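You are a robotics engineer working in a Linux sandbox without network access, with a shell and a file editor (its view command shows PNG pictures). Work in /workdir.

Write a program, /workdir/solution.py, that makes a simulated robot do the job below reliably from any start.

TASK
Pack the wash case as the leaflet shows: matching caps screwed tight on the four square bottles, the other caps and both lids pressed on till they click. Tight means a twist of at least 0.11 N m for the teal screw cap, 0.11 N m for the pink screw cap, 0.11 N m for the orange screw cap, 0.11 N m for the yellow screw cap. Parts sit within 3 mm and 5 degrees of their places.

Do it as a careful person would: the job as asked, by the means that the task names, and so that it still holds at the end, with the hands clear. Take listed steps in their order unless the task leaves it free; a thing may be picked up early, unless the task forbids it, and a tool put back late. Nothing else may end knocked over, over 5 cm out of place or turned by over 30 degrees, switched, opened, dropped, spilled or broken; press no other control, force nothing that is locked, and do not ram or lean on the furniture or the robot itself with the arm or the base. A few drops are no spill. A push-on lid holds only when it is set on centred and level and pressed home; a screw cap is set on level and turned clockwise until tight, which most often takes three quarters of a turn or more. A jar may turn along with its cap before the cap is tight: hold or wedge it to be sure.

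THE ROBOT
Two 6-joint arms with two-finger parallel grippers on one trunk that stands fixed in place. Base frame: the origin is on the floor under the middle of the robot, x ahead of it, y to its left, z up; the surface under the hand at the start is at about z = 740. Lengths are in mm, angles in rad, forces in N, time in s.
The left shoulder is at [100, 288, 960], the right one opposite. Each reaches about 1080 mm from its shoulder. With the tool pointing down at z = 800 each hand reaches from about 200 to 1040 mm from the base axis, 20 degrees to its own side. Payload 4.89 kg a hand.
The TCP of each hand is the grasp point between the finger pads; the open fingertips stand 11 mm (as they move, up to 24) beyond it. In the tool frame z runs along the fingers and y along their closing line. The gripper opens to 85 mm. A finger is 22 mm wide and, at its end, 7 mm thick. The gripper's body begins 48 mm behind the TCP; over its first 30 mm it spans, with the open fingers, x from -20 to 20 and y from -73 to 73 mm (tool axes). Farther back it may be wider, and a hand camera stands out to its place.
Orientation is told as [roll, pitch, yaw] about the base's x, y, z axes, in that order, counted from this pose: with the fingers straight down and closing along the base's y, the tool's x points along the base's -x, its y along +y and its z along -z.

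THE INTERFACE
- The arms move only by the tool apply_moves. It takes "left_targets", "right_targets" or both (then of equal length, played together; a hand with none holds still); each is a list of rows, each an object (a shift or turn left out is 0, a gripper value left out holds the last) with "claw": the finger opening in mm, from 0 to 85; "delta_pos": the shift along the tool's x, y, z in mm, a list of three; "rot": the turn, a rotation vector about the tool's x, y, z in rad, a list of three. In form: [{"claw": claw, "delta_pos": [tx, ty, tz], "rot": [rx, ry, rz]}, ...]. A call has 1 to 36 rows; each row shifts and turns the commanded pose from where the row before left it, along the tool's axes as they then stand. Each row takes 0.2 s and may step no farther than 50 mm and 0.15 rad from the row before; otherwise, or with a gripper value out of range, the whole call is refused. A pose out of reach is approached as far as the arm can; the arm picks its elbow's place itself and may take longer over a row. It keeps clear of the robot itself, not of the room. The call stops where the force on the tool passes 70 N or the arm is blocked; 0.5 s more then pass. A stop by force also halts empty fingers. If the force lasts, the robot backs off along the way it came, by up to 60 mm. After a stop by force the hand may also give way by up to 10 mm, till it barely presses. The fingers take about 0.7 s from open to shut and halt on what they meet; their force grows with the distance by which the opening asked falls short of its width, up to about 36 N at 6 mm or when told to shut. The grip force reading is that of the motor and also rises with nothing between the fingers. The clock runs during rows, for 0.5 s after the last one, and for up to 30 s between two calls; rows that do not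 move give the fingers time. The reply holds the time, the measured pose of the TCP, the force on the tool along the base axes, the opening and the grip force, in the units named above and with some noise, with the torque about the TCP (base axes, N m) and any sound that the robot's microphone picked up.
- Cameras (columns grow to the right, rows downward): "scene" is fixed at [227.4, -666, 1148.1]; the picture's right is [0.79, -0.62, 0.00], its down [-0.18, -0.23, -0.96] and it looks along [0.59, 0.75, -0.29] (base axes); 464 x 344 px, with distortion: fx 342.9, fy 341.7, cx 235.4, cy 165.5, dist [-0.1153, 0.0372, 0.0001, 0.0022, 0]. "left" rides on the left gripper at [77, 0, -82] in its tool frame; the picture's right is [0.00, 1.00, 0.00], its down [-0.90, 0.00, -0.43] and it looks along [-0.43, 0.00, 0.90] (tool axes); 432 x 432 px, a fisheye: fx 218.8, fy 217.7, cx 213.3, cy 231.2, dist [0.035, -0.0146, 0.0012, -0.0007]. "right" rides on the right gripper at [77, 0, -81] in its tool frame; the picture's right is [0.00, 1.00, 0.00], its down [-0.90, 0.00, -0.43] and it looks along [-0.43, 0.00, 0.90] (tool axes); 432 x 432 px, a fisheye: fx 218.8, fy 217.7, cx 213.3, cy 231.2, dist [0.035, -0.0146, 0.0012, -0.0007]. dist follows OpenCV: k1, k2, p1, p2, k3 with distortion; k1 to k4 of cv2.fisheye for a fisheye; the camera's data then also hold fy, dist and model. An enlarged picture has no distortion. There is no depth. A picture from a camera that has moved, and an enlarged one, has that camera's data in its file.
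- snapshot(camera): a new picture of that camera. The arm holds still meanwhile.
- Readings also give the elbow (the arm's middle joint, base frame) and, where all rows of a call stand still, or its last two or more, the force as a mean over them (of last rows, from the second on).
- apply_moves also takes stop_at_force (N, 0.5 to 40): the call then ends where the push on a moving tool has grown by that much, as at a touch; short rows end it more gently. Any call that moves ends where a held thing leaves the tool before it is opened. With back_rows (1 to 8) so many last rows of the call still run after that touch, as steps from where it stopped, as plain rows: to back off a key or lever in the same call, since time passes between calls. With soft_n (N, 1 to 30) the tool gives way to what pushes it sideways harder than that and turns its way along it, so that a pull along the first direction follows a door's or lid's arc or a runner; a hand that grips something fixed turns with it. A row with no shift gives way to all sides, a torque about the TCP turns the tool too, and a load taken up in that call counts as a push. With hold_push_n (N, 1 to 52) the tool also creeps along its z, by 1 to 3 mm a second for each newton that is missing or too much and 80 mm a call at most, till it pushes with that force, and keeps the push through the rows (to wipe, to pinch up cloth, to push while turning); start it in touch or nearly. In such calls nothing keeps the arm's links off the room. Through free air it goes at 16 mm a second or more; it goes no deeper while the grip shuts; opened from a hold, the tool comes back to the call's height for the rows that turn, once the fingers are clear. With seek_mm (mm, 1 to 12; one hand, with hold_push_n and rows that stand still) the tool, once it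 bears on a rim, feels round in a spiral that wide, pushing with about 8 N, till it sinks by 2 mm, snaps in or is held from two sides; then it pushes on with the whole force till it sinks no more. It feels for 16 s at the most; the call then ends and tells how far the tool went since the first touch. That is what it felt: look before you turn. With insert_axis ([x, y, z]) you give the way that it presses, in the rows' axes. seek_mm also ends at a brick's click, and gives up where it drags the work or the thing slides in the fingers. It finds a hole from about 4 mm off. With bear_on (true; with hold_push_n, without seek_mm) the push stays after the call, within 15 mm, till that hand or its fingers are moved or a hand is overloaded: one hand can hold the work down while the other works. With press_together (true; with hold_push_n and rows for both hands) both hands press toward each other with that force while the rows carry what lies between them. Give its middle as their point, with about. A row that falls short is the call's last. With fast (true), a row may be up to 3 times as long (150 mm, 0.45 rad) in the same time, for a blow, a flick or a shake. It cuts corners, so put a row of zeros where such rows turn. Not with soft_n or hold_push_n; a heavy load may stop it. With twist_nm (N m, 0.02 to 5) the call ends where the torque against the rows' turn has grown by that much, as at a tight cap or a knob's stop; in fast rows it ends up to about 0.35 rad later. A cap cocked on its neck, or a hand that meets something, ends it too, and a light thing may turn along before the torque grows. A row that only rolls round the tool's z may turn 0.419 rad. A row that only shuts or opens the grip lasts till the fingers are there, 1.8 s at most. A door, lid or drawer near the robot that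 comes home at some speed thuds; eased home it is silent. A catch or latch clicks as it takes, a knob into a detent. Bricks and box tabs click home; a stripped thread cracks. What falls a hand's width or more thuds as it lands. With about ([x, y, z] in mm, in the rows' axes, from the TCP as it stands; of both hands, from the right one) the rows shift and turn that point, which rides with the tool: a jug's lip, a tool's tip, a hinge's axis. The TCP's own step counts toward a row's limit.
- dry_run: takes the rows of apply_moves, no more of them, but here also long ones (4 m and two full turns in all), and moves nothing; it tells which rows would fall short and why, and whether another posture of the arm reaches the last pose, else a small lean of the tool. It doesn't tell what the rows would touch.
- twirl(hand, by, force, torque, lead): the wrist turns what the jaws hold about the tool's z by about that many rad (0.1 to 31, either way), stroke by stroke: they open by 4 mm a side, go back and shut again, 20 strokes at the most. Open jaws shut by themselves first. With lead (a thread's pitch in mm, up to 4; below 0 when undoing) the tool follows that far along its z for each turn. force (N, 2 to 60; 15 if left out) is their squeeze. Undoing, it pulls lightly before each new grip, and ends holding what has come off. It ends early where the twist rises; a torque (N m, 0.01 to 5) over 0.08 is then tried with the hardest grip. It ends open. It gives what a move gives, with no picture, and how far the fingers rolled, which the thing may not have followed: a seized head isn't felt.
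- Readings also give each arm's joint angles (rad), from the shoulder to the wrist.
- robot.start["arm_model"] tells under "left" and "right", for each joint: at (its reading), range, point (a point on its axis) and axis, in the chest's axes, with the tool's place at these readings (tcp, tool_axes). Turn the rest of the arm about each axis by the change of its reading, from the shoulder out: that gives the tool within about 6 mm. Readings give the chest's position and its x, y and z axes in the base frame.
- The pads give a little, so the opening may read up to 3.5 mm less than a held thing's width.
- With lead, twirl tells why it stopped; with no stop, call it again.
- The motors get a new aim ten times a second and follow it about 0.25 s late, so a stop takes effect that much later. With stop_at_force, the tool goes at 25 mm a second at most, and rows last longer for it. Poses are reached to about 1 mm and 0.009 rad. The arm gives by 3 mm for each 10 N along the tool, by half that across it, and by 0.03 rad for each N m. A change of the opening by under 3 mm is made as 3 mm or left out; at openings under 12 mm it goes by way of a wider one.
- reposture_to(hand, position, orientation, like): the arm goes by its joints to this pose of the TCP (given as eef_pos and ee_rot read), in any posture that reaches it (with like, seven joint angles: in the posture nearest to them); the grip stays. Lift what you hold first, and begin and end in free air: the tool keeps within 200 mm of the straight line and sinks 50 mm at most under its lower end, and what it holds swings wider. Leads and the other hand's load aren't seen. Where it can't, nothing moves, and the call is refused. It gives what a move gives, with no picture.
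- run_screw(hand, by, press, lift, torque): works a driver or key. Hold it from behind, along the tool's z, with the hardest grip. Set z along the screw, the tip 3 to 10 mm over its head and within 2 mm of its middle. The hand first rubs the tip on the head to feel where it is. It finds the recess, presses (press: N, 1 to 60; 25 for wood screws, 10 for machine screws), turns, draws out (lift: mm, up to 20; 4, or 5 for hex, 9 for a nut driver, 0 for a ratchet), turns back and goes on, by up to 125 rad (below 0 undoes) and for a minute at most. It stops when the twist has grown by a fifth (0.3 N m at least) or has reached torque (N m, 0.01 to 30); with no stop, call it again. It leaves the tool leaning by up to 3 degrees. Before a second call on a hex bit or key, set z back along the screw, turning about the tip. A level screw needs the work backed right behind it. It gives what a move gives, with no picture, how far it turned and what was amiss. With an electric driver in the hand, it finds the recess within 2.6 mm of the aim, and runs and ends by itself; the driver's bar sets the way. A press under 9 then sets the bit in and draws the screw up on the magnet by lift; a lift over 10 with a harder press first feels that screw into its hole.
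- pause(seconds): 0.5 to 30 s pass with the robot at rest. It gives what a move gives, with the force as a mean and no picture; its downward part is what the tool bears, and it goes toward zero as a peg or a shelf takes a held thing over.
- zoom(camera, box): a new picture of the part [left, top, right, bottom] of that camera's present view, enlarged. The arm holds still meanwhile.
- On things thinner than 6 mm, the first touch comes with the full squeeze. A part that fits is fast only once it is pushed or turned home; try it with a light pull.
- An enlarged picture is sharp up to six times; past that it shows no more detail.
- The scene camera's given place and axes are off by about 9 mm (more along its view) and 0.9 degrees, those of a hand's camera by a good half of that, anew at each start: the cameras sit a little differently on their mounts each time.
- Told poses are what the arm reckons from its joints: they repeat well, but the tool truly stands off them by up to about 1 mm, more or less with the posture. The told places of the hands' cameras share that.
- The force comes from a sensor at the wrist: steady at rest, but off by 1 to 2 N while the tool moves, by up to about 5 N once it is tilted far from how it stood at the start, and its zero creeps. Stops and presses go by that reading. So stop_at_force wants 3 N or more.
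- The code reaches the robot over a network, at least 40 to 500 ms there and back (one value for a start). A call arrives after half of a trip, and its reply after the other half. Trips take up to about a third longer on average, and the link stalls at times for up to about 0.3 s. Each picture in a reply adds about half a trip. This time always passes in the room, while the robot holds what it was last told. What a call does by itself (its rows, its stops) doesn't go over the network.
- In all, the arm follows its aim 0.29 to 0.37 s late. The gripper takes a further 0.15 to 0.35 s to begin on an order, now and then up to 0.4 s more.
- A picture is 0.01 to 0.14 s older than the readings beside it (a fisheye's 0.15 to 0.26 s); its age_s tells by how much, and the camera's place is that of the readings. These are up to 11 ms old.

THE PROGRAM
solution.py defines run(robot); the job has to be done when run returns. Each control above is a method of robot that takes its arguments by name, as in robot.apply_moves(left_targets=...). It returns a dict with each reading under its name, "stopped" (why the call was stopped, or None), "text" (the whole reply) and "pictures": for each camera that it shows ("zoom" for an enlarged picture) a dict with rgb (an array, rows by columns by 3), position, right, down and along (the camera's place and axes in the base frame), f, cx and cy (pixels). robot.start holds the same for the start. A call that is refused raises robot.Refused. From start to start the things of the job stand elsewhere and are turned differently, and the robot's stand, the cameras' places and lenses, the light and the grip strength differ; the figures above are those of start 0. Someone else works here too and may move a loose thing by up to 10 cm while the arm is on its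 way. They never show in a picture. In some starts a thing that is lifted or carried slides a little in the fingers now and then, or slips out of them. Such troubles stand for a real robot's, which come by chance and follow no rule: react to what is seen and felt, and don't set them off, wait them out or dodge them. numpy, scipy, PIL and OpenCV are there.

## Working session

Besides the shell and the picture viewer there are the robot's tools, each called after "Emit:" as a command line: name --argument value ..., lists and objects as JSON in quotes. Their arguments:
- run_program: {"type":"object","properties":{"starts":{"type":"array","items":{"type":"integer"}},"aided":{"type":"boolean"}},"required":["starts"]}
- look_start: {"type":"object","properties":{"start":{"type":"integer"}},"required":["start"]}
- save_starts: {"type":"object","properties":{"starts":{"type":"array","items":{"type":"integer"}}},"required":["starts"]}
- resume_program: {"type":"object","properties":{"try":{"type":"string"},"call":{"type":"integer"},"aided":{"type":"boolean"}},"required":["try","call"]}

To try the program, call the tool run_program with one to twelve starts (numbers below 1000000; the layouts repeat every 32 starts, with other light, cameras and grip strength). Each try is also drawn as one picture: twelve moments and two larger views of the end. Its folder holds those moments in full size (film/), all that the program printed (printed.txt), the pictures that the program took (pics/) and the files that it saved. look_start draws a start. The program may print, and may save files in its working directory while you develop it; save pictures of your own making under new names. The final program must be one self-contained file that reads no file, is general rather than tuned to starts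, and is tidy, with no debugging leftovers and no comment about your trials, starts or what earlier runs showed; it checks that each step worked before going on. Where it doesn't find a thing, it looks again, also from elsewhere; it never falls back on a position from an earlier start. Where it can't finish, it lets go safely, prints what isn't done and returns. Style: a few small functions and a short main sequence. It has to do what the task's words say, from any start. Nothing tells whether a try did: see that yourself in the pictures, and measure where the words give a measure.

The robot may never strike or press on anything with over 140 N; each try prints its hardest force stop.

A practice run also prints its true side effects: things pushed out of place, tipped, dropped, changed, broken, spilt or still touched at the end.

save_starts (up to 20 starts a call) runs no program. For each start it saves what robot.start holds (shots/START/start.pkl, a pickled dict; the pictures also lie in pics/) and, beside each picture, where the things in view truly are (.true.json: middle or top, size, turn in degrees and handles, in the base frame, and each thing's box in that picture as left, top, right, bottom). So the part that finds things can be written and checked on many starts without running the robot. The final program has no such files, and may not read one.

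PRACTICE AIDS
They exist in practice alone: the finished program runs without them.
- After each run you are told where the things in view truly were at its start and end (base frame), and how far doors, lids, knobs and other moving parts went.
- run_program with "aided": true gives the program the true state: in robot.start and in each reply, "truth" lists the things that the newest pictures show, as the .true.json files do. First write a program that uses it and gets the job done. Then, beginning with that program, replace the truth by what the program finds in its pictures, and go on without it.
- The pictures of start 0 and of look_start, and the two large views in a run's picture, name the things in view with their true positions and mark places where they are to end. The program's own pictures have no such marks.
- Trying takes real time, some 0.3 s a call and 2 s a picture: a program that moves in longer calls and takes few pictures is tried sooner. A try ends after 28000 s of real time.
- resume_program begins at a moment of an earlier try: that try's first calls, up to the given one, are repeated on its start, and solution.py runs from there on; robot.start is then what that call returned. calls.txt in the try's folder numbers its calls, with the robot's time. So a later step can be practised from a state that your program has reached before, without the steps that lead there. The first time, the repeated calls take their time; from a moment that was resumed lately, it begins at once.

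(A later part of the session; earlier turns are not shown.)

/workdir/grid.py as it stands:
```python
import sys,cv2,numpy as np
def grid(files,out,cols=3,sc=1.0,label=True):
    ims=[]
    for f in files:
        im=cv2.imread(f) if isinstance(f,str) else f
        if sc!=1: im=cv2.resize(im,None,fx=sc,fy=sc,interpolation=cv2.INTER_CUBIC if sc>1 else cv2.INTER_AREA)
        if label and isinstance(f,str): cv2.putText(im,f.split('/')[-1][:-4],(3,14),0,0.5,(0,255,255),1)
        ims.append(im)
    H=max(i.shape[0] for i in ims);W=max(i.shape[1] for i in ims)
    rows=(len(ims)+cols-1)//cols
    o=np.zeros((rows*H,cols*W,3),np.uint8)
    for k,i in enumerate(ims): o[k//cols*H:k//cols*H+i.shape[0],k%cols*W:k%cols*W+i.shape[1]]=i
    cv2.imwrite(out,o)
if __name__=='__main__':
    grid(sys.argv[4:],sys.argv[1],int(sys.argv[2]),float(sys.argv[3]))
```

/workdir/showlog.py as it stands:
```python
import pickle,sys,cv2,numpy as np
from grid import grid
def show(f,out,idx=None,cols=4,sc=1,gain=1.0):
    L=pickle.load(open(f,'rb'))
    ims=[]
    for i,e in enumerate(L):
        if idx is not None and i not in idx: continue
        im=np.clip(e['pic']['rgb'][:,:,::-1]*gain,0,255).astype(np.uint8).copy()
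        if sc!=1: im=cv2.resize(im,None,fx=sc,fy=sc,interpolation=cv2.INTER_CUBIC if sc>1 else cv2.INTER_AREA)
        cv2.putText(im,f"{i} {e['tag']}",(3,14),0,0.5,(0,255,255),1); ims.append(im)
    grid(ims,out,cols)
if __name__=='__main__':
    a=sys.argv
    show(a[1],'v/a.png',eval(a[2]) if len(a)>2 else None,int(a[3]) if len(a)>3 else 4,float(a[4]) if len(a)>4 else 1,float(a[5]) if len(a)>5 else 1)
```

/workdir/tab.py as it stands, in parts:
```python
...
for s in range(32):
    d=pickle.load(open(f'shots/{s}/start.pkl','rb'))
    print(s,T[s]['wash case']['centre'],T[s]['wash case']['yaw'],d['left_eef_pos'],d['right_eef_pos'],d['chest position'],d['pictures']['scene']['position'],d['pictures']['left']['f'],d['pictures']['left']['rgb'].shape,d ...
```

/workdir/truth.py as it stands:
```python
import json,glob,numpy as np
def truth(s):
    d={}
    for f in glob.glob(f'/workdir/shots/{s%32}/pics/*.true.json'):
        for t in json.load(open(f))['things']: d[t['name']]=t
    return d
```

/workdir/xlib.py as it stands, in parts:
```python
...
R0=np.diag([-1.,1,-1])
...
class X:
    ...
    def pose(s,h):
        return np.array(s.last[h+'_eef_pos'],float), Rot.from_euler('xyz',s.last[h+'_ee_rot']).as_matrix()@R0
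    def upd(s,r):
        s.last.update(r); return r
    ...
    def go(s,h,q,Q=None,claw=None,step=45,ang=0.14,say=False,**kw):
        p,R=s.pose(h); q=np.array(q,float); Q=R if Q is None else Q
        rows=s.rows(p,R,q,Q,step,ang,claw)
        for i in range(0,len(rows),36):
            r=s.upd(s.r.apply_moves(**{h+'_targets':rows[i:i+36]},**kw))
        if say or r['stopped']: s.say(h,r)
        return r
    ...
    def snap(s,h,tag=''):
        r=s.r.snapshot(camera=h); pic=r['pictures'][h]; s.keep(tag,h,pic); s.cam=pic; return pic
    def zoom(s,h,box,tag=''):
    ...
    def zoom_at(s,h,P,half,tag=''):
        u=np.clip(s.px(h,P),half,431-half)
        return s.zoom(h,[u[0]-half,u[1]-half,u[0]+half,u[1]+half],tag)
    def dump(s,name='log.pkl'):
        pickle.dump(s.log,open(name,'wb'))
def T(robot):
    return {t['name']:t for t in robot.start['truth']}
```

View /workdir/v/a.png

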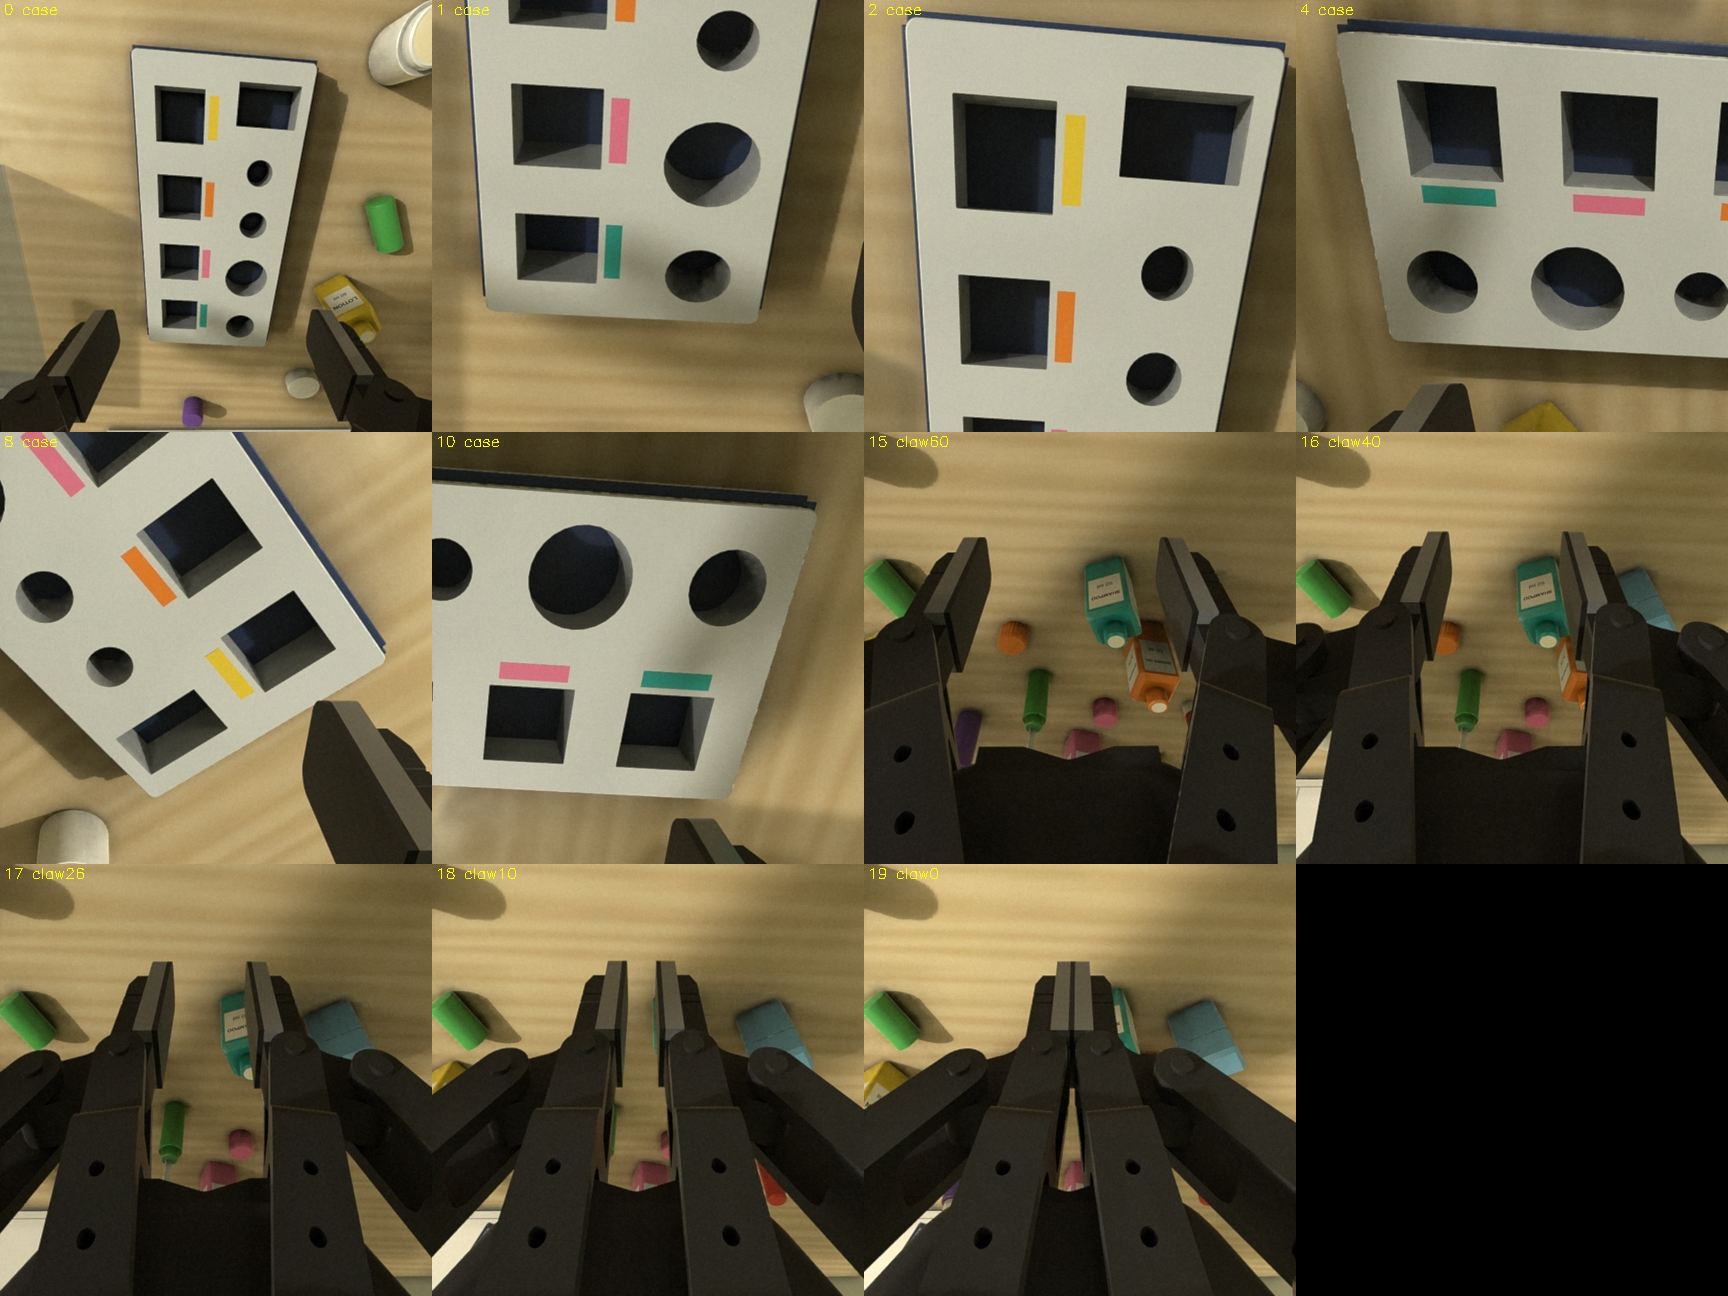

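```bash
cd /workdir; cat > vis0.py <<'E'
import numpy as np, cv2, pickle
from scipy.spatial.transform import Rotation as Rot
from scipy.optimize import least_squares
def rz(a): return Rot.from_euler('z',a).as_matrix()
def rv(v): return Rot.from_rotvec(v).as_matrix()
def proj(pic,P,m=np.zeros(7)):
    A=np.array([pic['right'],pic['down'],pic['along']]).T
    u,_,vt=np.linalg.svd(A); A=u@vt
    c=pic['position']+A@m[:3]; A=A@rv(m[3:6])
    v=(P-c)@A
    k=1+(m[6] if len(m)>6 else 0)
    if pic.get('model')=='fisheye':
        r=np.hypot(v[...,0],v[...,1])+1e-9; th=np.arctan2(r,v[...,2]); d=pic['dist']
        s=th*(1+d[0]*th**2+d[1]*th**4+d[2]*th**6+d[3]*th**8)/r
    else: s=1/v[...,2]
    return np.stack([pic['cx']+k*pic['f']*s*v[...,0],pic['cy']+k*pic.get('fy',pic['f'])*s*v[...,1]],-1)
def samp(im,uv):
    uv=np.asarray(uv,np.float32)
    return cv2.remap(im,uv[...,0],uv[...,1],cv2.INTER_LINEAR,borderMode=cv2.BORDER_CONSTANT)
E
python3 - <<'E'
from vis0 import *
L=pickle.load(open('runs/006_start26/log.pkl','rb'))
xs,ys=np.meshgrid(np.arange(-140,140,.25),np.arange(80,-80,-.25))
P=np.stack([xs,ys,0*xs],-1)@rz(np.radians(176)).T+[582,-14,768]
im=samp(L[3]['pic']['rgb'],proj(L[3]['pic'],P))[:,:,::-1].copy()
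for x in range(-140,140,20): cv2.line(im,((x+140)*4,0),((x+140)*4,640),(0,0,255),1); cv2.putText(im,str(x),((x+140)*4+2,12),0,.4,(0,255,255))
for y in range(-80,80,20): cv2.line(im,(0,(80-y)*4),(1120,(80-y)*4),(0,0,255),1); cv2.putText(im,str(y),(2,(80-y)*4-2),0,.4,(0,255,255))
cv2.imwrite('v/a.png',im)
E
```

```text
(no output)
```

View /workdir/v/a.png

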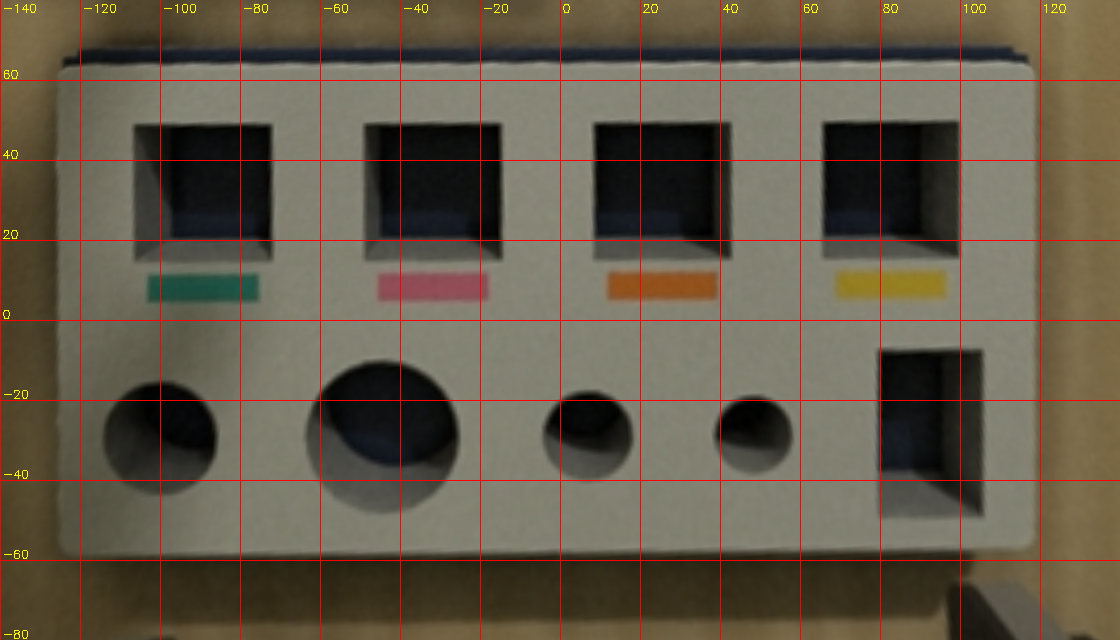

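```bash
cd /workdir; cat > ba.py <<'E'
from vis0 import *
L=pickle.load(open('runs/006_start26/log.pkl','rb'))[:15]+[pickle.load(open('runs/005_start26/log.pkl','rb'))[i] for i in (1,3,5,7)]
pics=[e['pic'] for e in L]
# feature: cx,cy,hx,hy (hy None => circle)
F=[('r',[-87,30,17.5,17.5]),('r',[-29,30,17.5,17.5]),('r',[29,30,17.5,17.5]),('r',[87,30,17.5,17.5]),
 ('c',[-97,-32,14.5,0]),('c',[-42,-32,19.5,0]),('c',[10,-32,11.5,0]),('c',[52,-32,10,0]),('r',[97,-32,13.5,21.5]),
 ('r',[-87,6,14,3.5]),('r',[-29,6,14,3.5]),('r',[29,6,14,3.5]),('r',[87,6,14,3.5]),('o',[0,0,124,62])]
g0=np.array([f[1] for f in F],float)
def pts(g):
    P=[];N=[]
    for (k,_),(cx,cy,hx,hy) in zip(F,g):
        if k=='c':
            a=np.linspace(0,2*np.pi,32,endpoint=False); n=np.c_[np.cos(a),np.sin(a)]; P.append([cx,cy]+hx*n);N.append(n)
        else:
            t=np.linspace(-.75,.75,8); s=-1 if k=='o' else 1
            for sg in(-1,1):
                P.append(np.c_[cx+t*hx,np.full(8,cy+sg*hy)]);N.append(np.tile([0,sg*s],(8,1)))
                P.append(np.c_[np.full(8,cx+sg*hx),cy+t*hy]);N.append(np.tile([sg*s,0],(8,1)))
    P=np.vstack(P);N=np.vstack(N)
    return np.c_[P,0*P[:,0]],np.c_[N,0*P[:,0]]
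def unpack(x): return x[:7],x[7:13],x[13:].reshape(-1,4)
def world(P,q): return P@(rv([q[4],q[5],0])@rz(q[3])).T+q[:3]
x=np.r_[np.zeros(7),582,-14,768,np.radians(176),0,0,g0.ravel()]; x0=x.copy()
sig=np.r_[5,5,5,.01,.01,.01,1e-5,1,1,5,.01,.01,.01,np.full(g0.size,1.)]
ims=[cv2.GaussianBlur(p['rgb'].astype(np.float32).min(2),(0,0),.7) for p in pics]
for it,rng in enumerate([8,7,5,3,2,1.5,1,1]):
    m,q,g=unpack(x); P,N=pts(g); obs=[]
    for p,im in zip(pics,ims):
        u=proj(p,world(P,q),m); T=np.cross(N,[0,0,1.]); t=proj(p,world(P+T*.5,q),m)-u; sc=np.linalg.norm(t,axis=1)*2
        n=np.c_[-t[:,1],t[:,0]]; n/=np.linalg.norm(n,axis=1)[:,None]
        n*=np.sign(((proj(p,world(P+N,q),m)-u)*n).sum(1))[:,None]
        R=rng*np.median(sc); s=np.arange(-R,R+.01,.25)
        uv=u[:,None]+s[None,:,None]*n[:,None]
        gr=samp(im,uv+n[:,None]*.5)-samp(im,uv-n[:,None]*.5)
        k=gr.argmax(1); ok=(k>0)&(k<len(s)-1)&(gr.max(1)>5)&(u.min(1)>R+2)&(u.max(1)<429-R)
        w=np.clip(gr-0.5*gr.max(1,keepdims=True),0,None)*(abs(s[None]-s[k][:,None])<2); off=(w*s).sum(1)/(w.sum(1)+1e-9)
        obs.append((ok,u+off[:,None]*n,n))
    def res(x,per=False):
        m,q,g=unpack(x); W=world(pts(g)[0],q)
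        r=[((proj(p,W[ok],m)-u[ok])*n[ok]).sum(1) for p,(ok,u,n) in zip(pics,obs)]
        if per: return r
        sg=sig.copy()
        if it<3: sg[13:]=.01
        return np.r_[np.concatenate(r),.3*(x-x0)/sg]
    x=least_squares(res,x,loss='cauchy',f_scale=max(.4,rng/2),x_scale=sig).x
    print(it,np.round([np.median(abs(r)) for r in res(x,True)],2))
m,q,g=unpack(x); np.set_printoptions(suppress=True,precision=3)
print(m,q,np.degrees(q[3])); print(g)
np.save('m26.npy',m)
E
python3 ba.py
```

```text
0 [0.14 0.32 0.2  0.18 0.31 0.21 0.3  0.35 0.43 0.23 0.36 0.27 0.4  0.42
 0.22 0.19 0.21 0.2  0.23]
1 [0.14 0.22 0.19 0.16 0.29 0.25 0.28 0.35 0.44 0.13 0.29 0.23 0.25 0.16
 0.2  0.16 0.13 0.21 0.12]
2 [0.14 0.18 0.14 0.15 0.19 0.13 0.27 0.25 0.37 0.14 0.26 0.21 0.23 0.11
 0.17 0.18 0.15 0.14 0.11]
3 [0.13 0.12 0.12 0.14 0.14 0.12 0.22 0.18 0.29 0.13 0.22 0.24 0.22 0.12
 0.17 0.16 0.17 0.14 0.11]
4 [0.13 0.12 0.12 0.15 0.14 0.12 0.21 0.16 0.28 0.13 0.21 0.24 0.22 0.12
 0.16 0.16 0.17 0.15 0.11]
5 [0.14 0.12 0.13 0.15 0.13 0.11 0.21 0.16 0.28 0.13 0.21 0.22 0.22 0.11
 0.16 0.17 0.17 0.14 0.11]
6 [0.12 0.11 0.12 0.14 0.13 0.11 0.18 0.15 0.28 0.13 0.21 0.22 0.19 0.11
 0.16 0.16 0.16 0.15 0.11]
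7 [0.13 0.11 0.12 0.14 0.13 0.12 0.18 0.15 0.28 0.13 0.21 0.22 0.19 0.11
 0.16 0.16 0.17 0.15 0.1 ]
[  8.061   6.039 -10.214  -0.007  -0.028   0.076  -0.   ] [581.535 -13.695 777.576   2.994  -0.001   0.001] 171.52781090733106
[[-87.062  30.004  17.464  17.472]
 [-28.966  30.01   17.471  17.473]
 [ 29.145  30.009  17.485  17.459]
 [ 87.254  30.009  17.438  17.443]
 [-98.074 -32.054  14.395   0.   ]
 [-42.    -32.072  19.377  -0.   ]
 [ 10.077 -32.071  11.407   0.   ]
 [ 52.174 -32.073   9.88    0.   ]
 [ 97.22  -32.059  13.45   21.455]
 [-87.062   6.006  13.92    3.368]
 [-28.979   5.967  13.979   3.453]
 [ 29.148   5.972  14.029   3.471]
 [ 87.211   5.972  14.012   3.466]
 [  0.086   0.152 123.882  61.861]]
```

```bash
cd /workdir; python3 - <<'E'
s=open('ba.py').read()
s=s.replace("[-97,-32,14.5,0]","[-98,-32,14.5,0]")
s=s[:s.index('for it,rng')]+'''
def observe(p,im,m,q,rng):
    P,N=pts(g0)
    u=proj(p,world(P,q),m); T=np.cross(N,[0,0,1.]); t=proj(p,world(P+T*.5,q),m)-u; sc=np.linalg.norm(t,axis=1)*2
    n=np.c_[-t[:,1],t[:,0]]; n/=np.linalg.norm(n,axis=1)[:,None]
    n*=np.sign(((proj(p,world(P+N,q),m)-u)*n).sum(1))[:,None]
    R=rng*np.median(sc); s=np.arange(-R,R+.01,.25)
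    uv=u[:,None]+s[None,:,None]*n[:,None]
    gr=samp(im,uv+n[:,None]*.5)-samp(im,uv-n[:,None]*.5)
    k=gr.argmax(1); ok=(k>0)&(k<len(s)-1)&(gr.max(1)>5)&(u.min(1)>R+2)&(u.max(1)<429-R)
    w=np.clip(gr-0.5*gr.max(1,keepdims=True),0,None)*(abs(s[None]-s[k][:,None])<2); off=(w*s).sum(1)/(w.sum(1)+1e-9)
    return P[ok],(u+off[:,None]*n)[ok],n[ok]
np.set_printoptions(suppress=True,precision=3,linewidth=150)
def solve(idx,x0,sig,sched=(8,7,5,3,2,1.5,1,1)):
    x=x0.copy()
    for rng in sched:
        obs=[observe(pics[i],ims[i],x[:7],x[7:],rng) for i in idx]
        f=lambda x:np.concatenate([((proj(pics[i],world(P,x[7:]),x[:7])-u)*n).sum(1) for i,(P,u,n) in zip(idx,obs)])
        for _ in range(3):
            r=f(x); w=1/np.sqrt(1+(r/max(.4,rng/2))**2)/3
            J=np.stack([(f(x+d*1e-3)-r)/1e-3 for d in np.diag(sig)],1)
            x=x+sig*np.linalg.lstsq(np.vstack([J*w[:,None],np.eye(len(x))]),-np.r_[r*w,(x-x0)/sig],rcond=None)[0]
    return x,np.median(abs(r))
x0=x0[:13]
for fs in (1e-6,.01):
    sig=np.r_[3,3,3,.006,.006,.006,fs,10,10,.5,.1,.003,.003]
    x,r=solve(range(len(pics)),x0,sig); print(x,np.degrees(x[10]),r)
    if fs<1e-3: xb=x
for i in range(len(pics)):
    y,r=solve([i],xb,np.r_[np.full(7,1e-7),10,10,10,.1,.003,.003],(2,1,1)); print(i,(y-xb)[7:],round(r,2))
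np.save('m26.npy',xb[:7])
'''
open('ba2.py','w').write(s)
E
python3 ba2.py
```

```text
[  2.108   1.757  -1.544  -0.005   0.006   0.003   0.    581.376 -13.649 767.962   3.074  -0.001   0.001] 176.14198166383122 0.2082162259569209
[  2.109   1.75   -1.577  -0.005   0.006   0.003   0.    581.376 -13.649 767.961   3.074  -0.001   0.001] 176.14198079781585 0.20858084515215075
0 [ 0.095 -0.121 -0.211 -0.    -0.    -0.   ] 0.17
1 [ 0.176 -0.043 -0.051  0.    -0.    -0.   ] 0.14
2 [ 0.056  0.023 -0.071 -0.    -0.    -0.   ] 0.12
3 [ 0.053 -0.062 -0.303  0.    -0.     0.   ] 0.17
4 [ 0.033 -0.005  0.045 -0.    -0.     0.   ] 0.12
5 [-0.126  0.007 -0.131  0.    -0.    -0.   ] 0.08
6 [ 0.107  0.182 -0.261 -0.    -0.     0.   ] 0.18
7 [-0.043  0.09   0.085 -0.    -0.     0.   ] 0.12
8 [-0.055  0.084  0.169 -0.     0.    -0.   ] 0.12
9 [-0.094 -0.016 -0.151  0.     0.     0.   ] 0.18
10 [ 0.152 -0.141 -0.097  0.    -0.     0.   ] 0.13
11 [ 0.091 -0.061  0.094 -0.    -0.     0.   ] 0.13
12 [ 0.098  0.209 -0.231 -0.     0.     0.   ] 0.19
13 [ 0.065 -0.001 -0.177 -0.    -0.     0.   ] 0.13
14 [0.026 0.017 0.044 0.    0.    0.   ] 0.11
15 [-0.217 -0.089 -0.221 -0.001 -0.     0.   ] 0.18
16 [-0.109  0.006 -0.249 -0.001 -0.    -0.   ] 0.16
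17 [-0.197 -0.072 -0.335  0.    -0.    -0.   ] 0.16
18 [-0.062  0.013 -0.032 -0.     0.     0.   ] 0.18
```

```bash
cd /workdir; cat > e3.py <<'E'
def run(robot):
    x=X(robot); t=T(robot)
    c=np.array(t['wash case']['centre']); c[2]=768
    def aim(h,P,az,dist,z,pitch=0.9):
        Q=rz(az)@rv([0,-pitch,0])@R0
        x.go(h,[P[0]-dist*np.cos(az),P[1]-dist*np.sin(az),z],Q)
    x.go('right',[500,-420,1050],R0)
    for n,az,z in [('shampoo bottle',0.3,815),('soap case',0,815),('cream pot',-1.3,815),('travel toothbrush',0.2,815),('lotion bottle',-0.45,830),('spray bottle',-0.25,850),('lip balm',-0.5,840),('orange screw cap',0,800)]:
        P=np.array(t[n]['centre'])
        p,R=x.pose('left'); x.go('left',[p[0],p[1],930])
        aim('left',P,az,90,930); aim('left',P,az,90 if n!='lip balm' else 110,z)
        x.upd(robot.pause(seconds=0.5))
        x.zoom_at('left',P,60,n)
    p,R=x.pose('left'); x.go('left',[p[0],p[1],930])
    G=np.array([555,170,751])
    for az in (0,1.5,2.6):
        x.go('left',[G[0]-30*np.cos(az),G[1]-30*np.sin(az),880],rz(az)@R0); x.upd(robot.pause(seconds=0.5))
        x.zoom_at('left',G,60,'tube')
    x.go('left',[500,300,1000],rz(1.3)@R0)
    x.go('left',[450,450,1000],R0)
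    for yaw in (0,1.57,-1.57):
        if yaw<0: x.go('right',[c[0],c[1],900],R0)
        if yaw==0: x.go('right',[c[0],c[1],1000],R0)
        x.go('right',[c[0],c[1],900],rz(yaw)@R0); x.upd(robot.pause(seconds=0.5))
        x.zoom_at('right',c,130,'case')
    x.go('right',[c[0],c[1],1000],R0)
    D=np.array([660,-280,850])
    for yaw,off in ((0,[0,0,0]),(0,[-100,0,-40]),(1.57,[0,-100,-40]),(-1.57,[0,100,-40])):
        if yaw<0: x.go('right',D+[0,0,160],R0)
        x.go('right',D+[0,0,160]+off,rz(yaw)@R0); x.upd(robot.pause(seconds=0.5))
        x.zoom_at('right',D-[0,0,40],125,'lid')
        x.zoom_at('right',D,60,'handle')
    x.dump()
E
cat xlib.py e3.py > solution.py
```

```text
(no output)
```

Emit:
run_program --starts '[26]' --aided true

```text
start 26: the program ran to its end; ended at 117 s after 82 calls; force stops 0; side effects: pressed on wallx- with the arm or base; picture: runs/007_start26/film.png
truly, at the start (base frame, mm): wash case middle [582.0, -14.0, 754.0], turned 176.0 degrees; shampoo bottle middle [572.0, 327.0, 776.0], turned -160.0 degrees; conditioner bottle middle [813.0, 305.0, 776.0], turned 72.0 degrees; shower gel bottle middle [644.0, 364.0, 776.0], turned 169.0 degrees; lotion bottle middle [657.0, 114.0, 776.0], turned 123.0 degrees; spray bottle middle [771.0, 180.0, 777.0], turned -145.0 degrees; cream pot middle [451.0, 119.0, 762.0], turned -165.0 degrees; travel toothbrush middle [702.0, 260.0, 785.0], turned -108.0 degrees; lip balm middle [752.0, 425.0, 771.0], turned 170.0 degrees; soap case middle [584.0, 403.0, 769.0], turned 29.0 degrees; teal screw cap middle [729.0, 127.0, 749.0], turned 74.0 degrees; pink screw cap middle [751.0, 329.0, 749.0], turned 47.0 degrees; orange screw cap middle [639.0,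 240.0, 749.0], turned -50.0 degrees; yellow screw cap middle [852.0, 392.0, 749.0], turned -15.0 degrees; purple spray cap middle [837.0, -44.0, 753.0], turned 90.0 degrees; white pot lid middle [790.0, 97.0, 747.0], turned -102.0 degrees
truly, at the end (base frame, mm): wash case middle [582.0, -14.0, 754.0], turned 176.0 degrees; shampoo bottle middle [572.0, 327.0, 776.0], turned -160.0 degrees; conditioner bottle middle [813.0, 305.0, 776.0], turned 72.0 degrees; shower gel bottle middle [644.0, 364.0, 776.0], turned 169.0 degrees; lotion bottle middle [657.0, 114.0, 776.0], turned 123.0 degrees; spray bottle middle [771.0, 180.0, 777.0], turned -145.0 degrees; cream pot middle [451.0, 119.0, 762.0], turned -165.0 degrees; travel toothbrush middle [702.0, 260.0, 785.0], turned -108.0 degrees; lip balm middle [752.0, 425.0, 771.0], turned 170.0 degrees; soap case middle [584.0, 403.0, 769.0], turned 29.0 degrees; teal screw cap middle [729.0, 127.0, 749.0], turned 74.0 degrees; pink screw cap middle [751.0, 329.0, 749.0], turned 47.0 degrees; orange screw cap middle [639.0, 240.0, 749.0], turned -50.0 degrees; yellow screw cap middle [852.0, 392.0, 749.0], turned -15.0 degrees; purple spray cap middle [837.0, -44.0, 753.0], turned 90.0 degrees; white pot lid middle [790.0, 97.0, 747.0], turned -102.0 degrees
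 t 41.3 left [671.1, 425.5, 922.8] [-0.017, -0.899, -0.518] F [2.0, 2.1, -0.1] M [-0.23, 0.13, -0.19] w 85.2 g 0.1 stop stopped in row 6 (left hand): the arm was blocked (forearm on something outside); the commanded pose is now the measured one
     left joints allow a turn about the tool's z of: [2.094, -3.84]
     the left forearm leant on something, up to 309 N
     hardest press of base, trunk or arm so far: 298 N
     stops so far: 1
     stopped in row 6 (left hand): the arm was blocked (forearm on something outside); the commanded pose is now the measured one
 t 43.2 left [669.9, 412.8, 923.3] [-0.004, -0.901, -0.533] F [1.7, -0.2, -1.3] M [-0.14, 0.05, -0.06] w 85.2 g 0.1 stop stopped in row 2 (left hand): the arm was blocked; the commanded pose is now the measured one
     left joints allow a turn about the tool's z of: [2.269, -3.84]
     the left forearm leant on something, up to 82 N
     hardest press of base, trunk or arm so far: 298 N
     stops so far: 2
     stopped in row 2 (left hand): the arm was blocked; the commanded pose is now the measured one
```

```bash
cd /workdir; python3 showlog.py runs/007_start26/log.pkl "list(range(11))+list(range(14,22))" 5 0.9 1.3
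```

```text
(no output)
```

View /workdir/v/a.png

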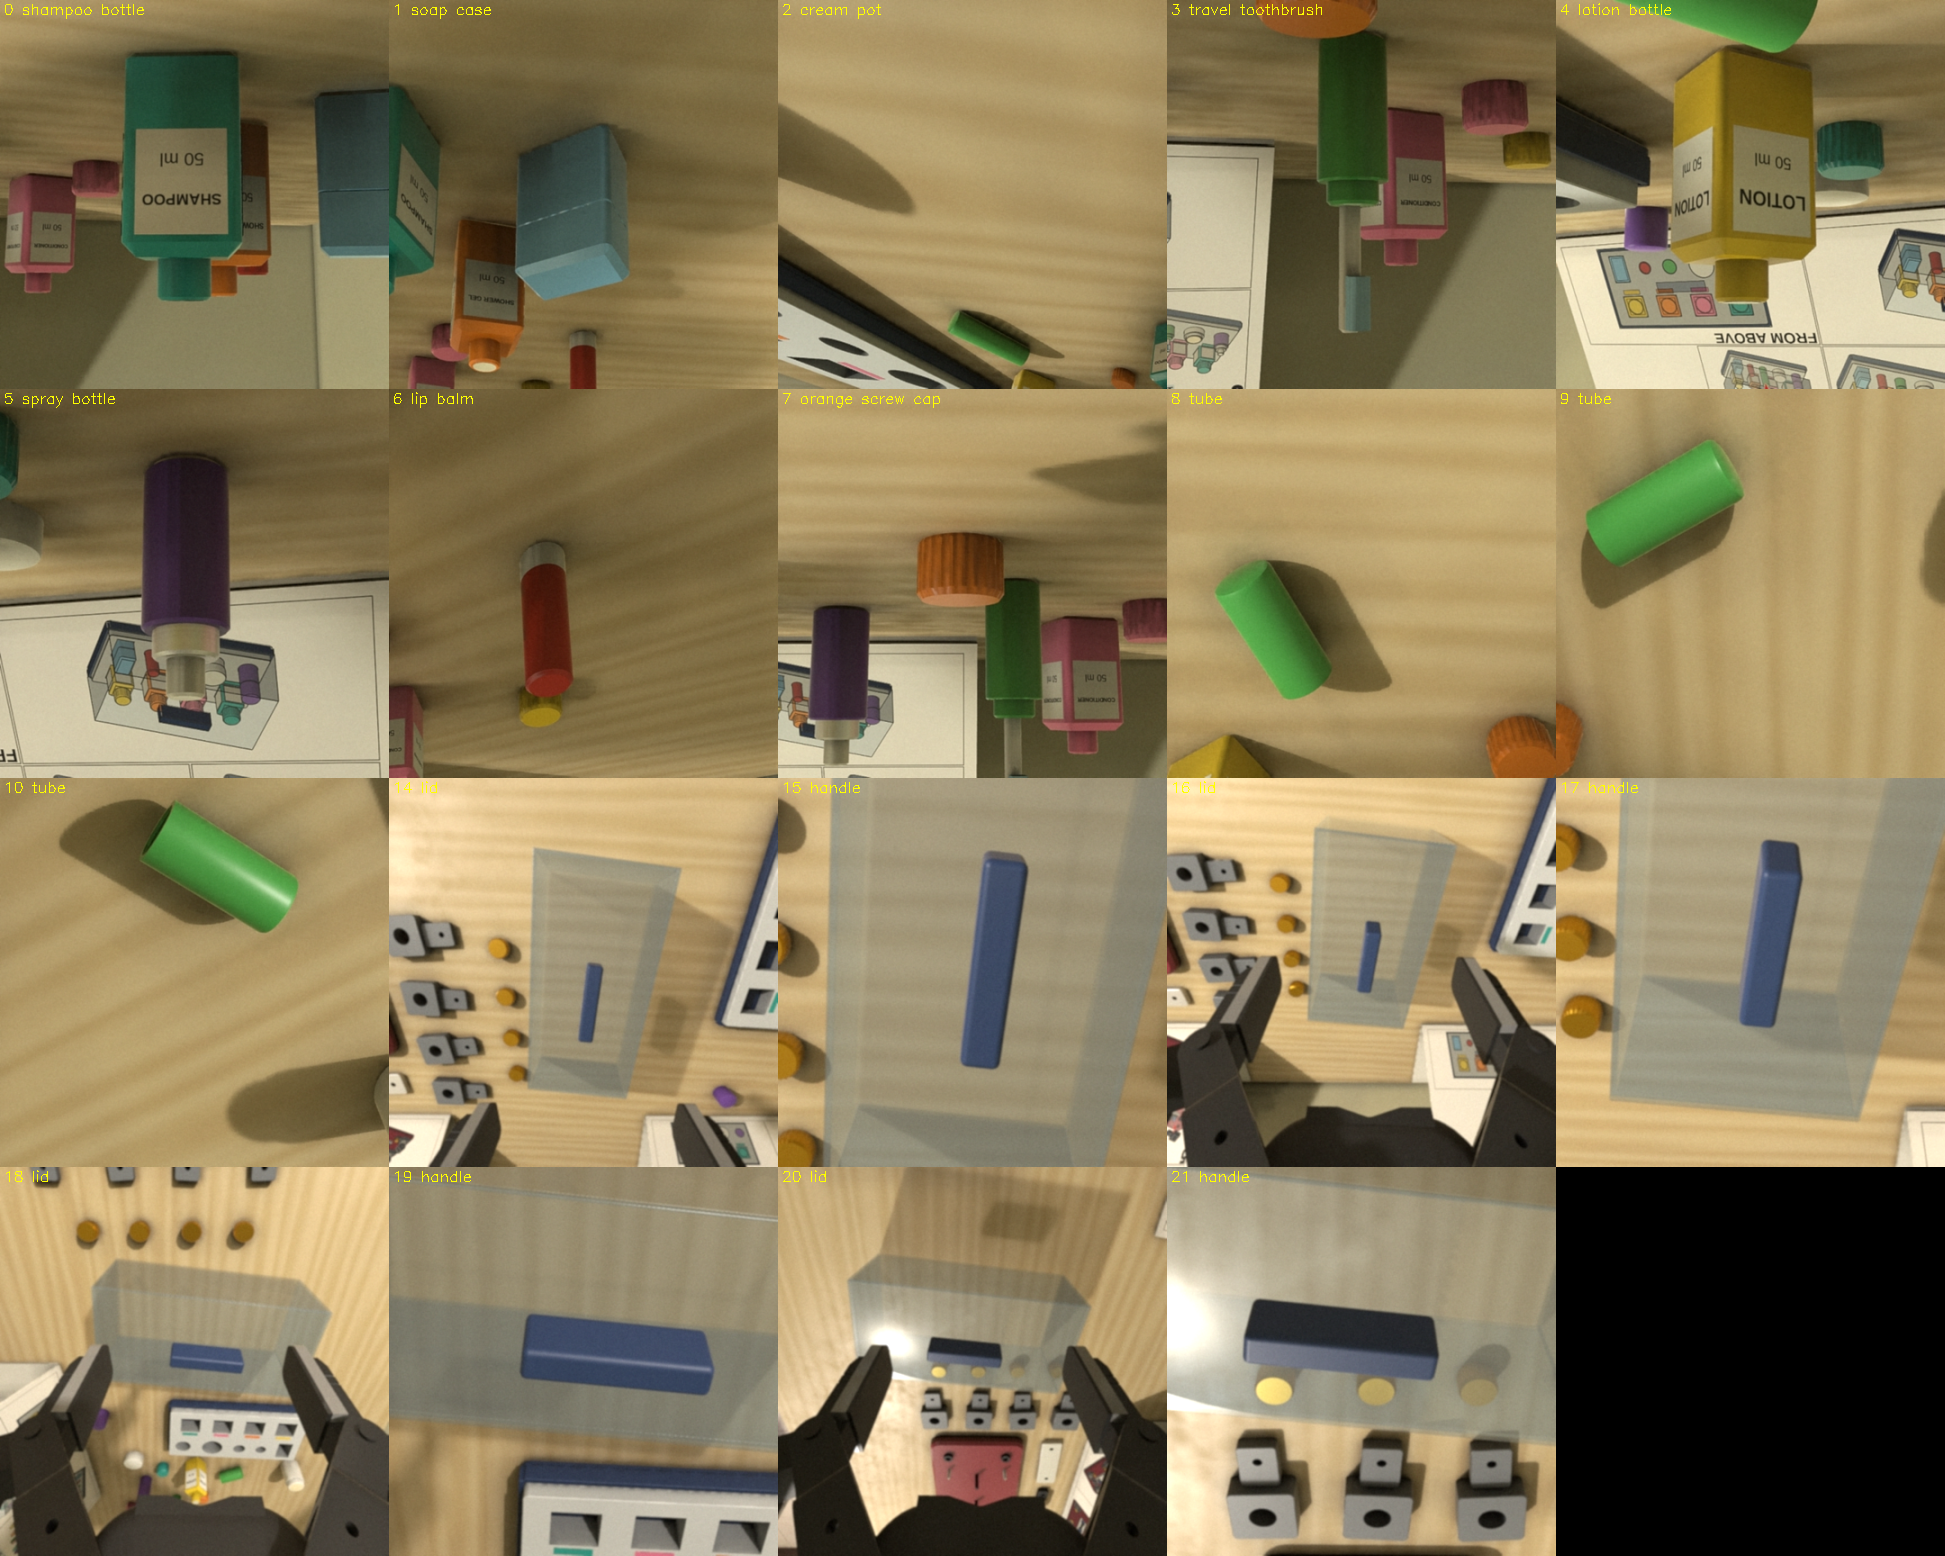

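```bash
cd /workdir; python3 - <<'E'
from vis0 import *
from truth import truth
from grid import grid
t=truth(26); m=np.load('m26.npy')
L=pickle.load(open('runs/007_start26/log.pkl','rb'));L5=pickle.load(open('runs/005_start26/log.pkl','rb'))
ims=[]
for e in [L[0],L[3],L[5],L[7],L[6],L5[11]]:
    p=e['pic']; c=np.array(t[e['tag']]['centre']); c[2]=740
    d=c-p['position']; d[2]=0; d/=np.linalg.norm(d); s=np.cross(d,[0,0,1])
    a,z=np.meshgrid(np.arange(-22,22,.125),np.arange(95,-5,-.125))
    P=c+a[...,None]*s+z[...,None]*[0,0,1]
    im=np.clip(samp(p['rgb'],proj(p,P,m))[:,:,::-1]*1.6,0,255).astype(np.uint8).copy()
    for zz in range(0,95,5):
        y=int((95-zz)*8); cv2.line(im,(0,y),(352,y),(255,255,255) if zz%10==0 else (120,120,120),1); cv2.putText(im,str(zz),(2,y-2),0,.4,(0,255,255))
    for x in range(-20,21,5): cv2.line(im,((x+22)*8,0),((x+22)*8,800),(120,120,120),1)
    ims.append(im)
grid(ims,'v/a.png',6)
E
```

```text
(no output)
```

View /workdir/v/a.png

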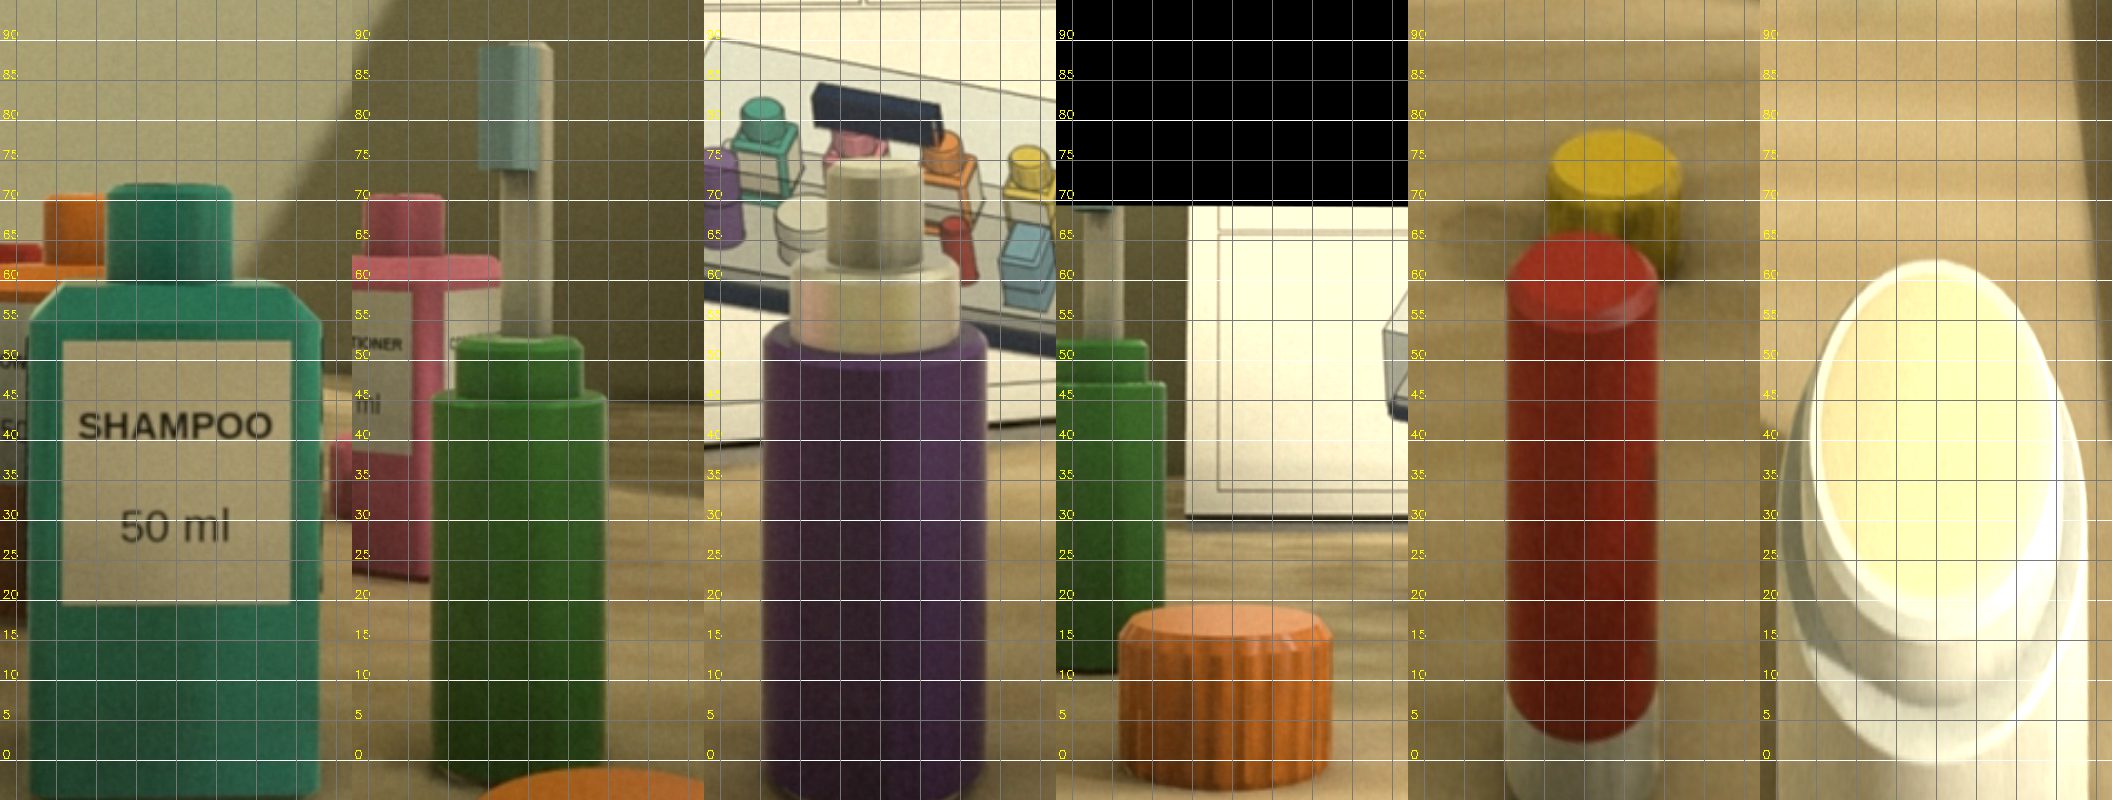

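```bash
cd /workdir; python3 - <<'E'
from vis0 import *
from truth import truth
from grid import grid
ims=[]
for s in [0,2,4,9,13,18,26,30]:
    d=pickle.load(open(f'shots/{s}/start.pkl','rb'))
    y,x=np.meshgrid(np.arange(900,-900,-4.),np.arange(1400,100,-4.))
    P=np.stack([x,y,0*x+740],-1)
    a=samp(d['pictures']['left']['rgb'],proj(d['pictures']['left'],P)); b=samp(d['pictures']['right']['rgb'],proj(d['pictures']['right'],P))
    im=np.where((y>100)[...,None],a,b)[:,:,::-1]; im=np.clip(im*1.4,0,255).astype(np.uint8).copy()
    for yy in range(-800,900,200): c=(900-yy)//4; cv2.line(im,(c,0),(c,325),(255,255,255),1); cv2.putText(im,str(yy),(c,320),0,.35,(0,255,255))
    for xx in range(200,1400,200): r=(1400-xx)//4; cv2.line(im,(0,r),(450,r),(255,255,255),1); cv2.putText(im,str(xx),(0,r),0,.35,(0,255,255))
    cv2.putText(im,str(s),(200,15),0,.5,(0,0,255),2)
    ims.append(im)
grid(ims,'v/a.png',4)
E
```

```text
(no output)
```

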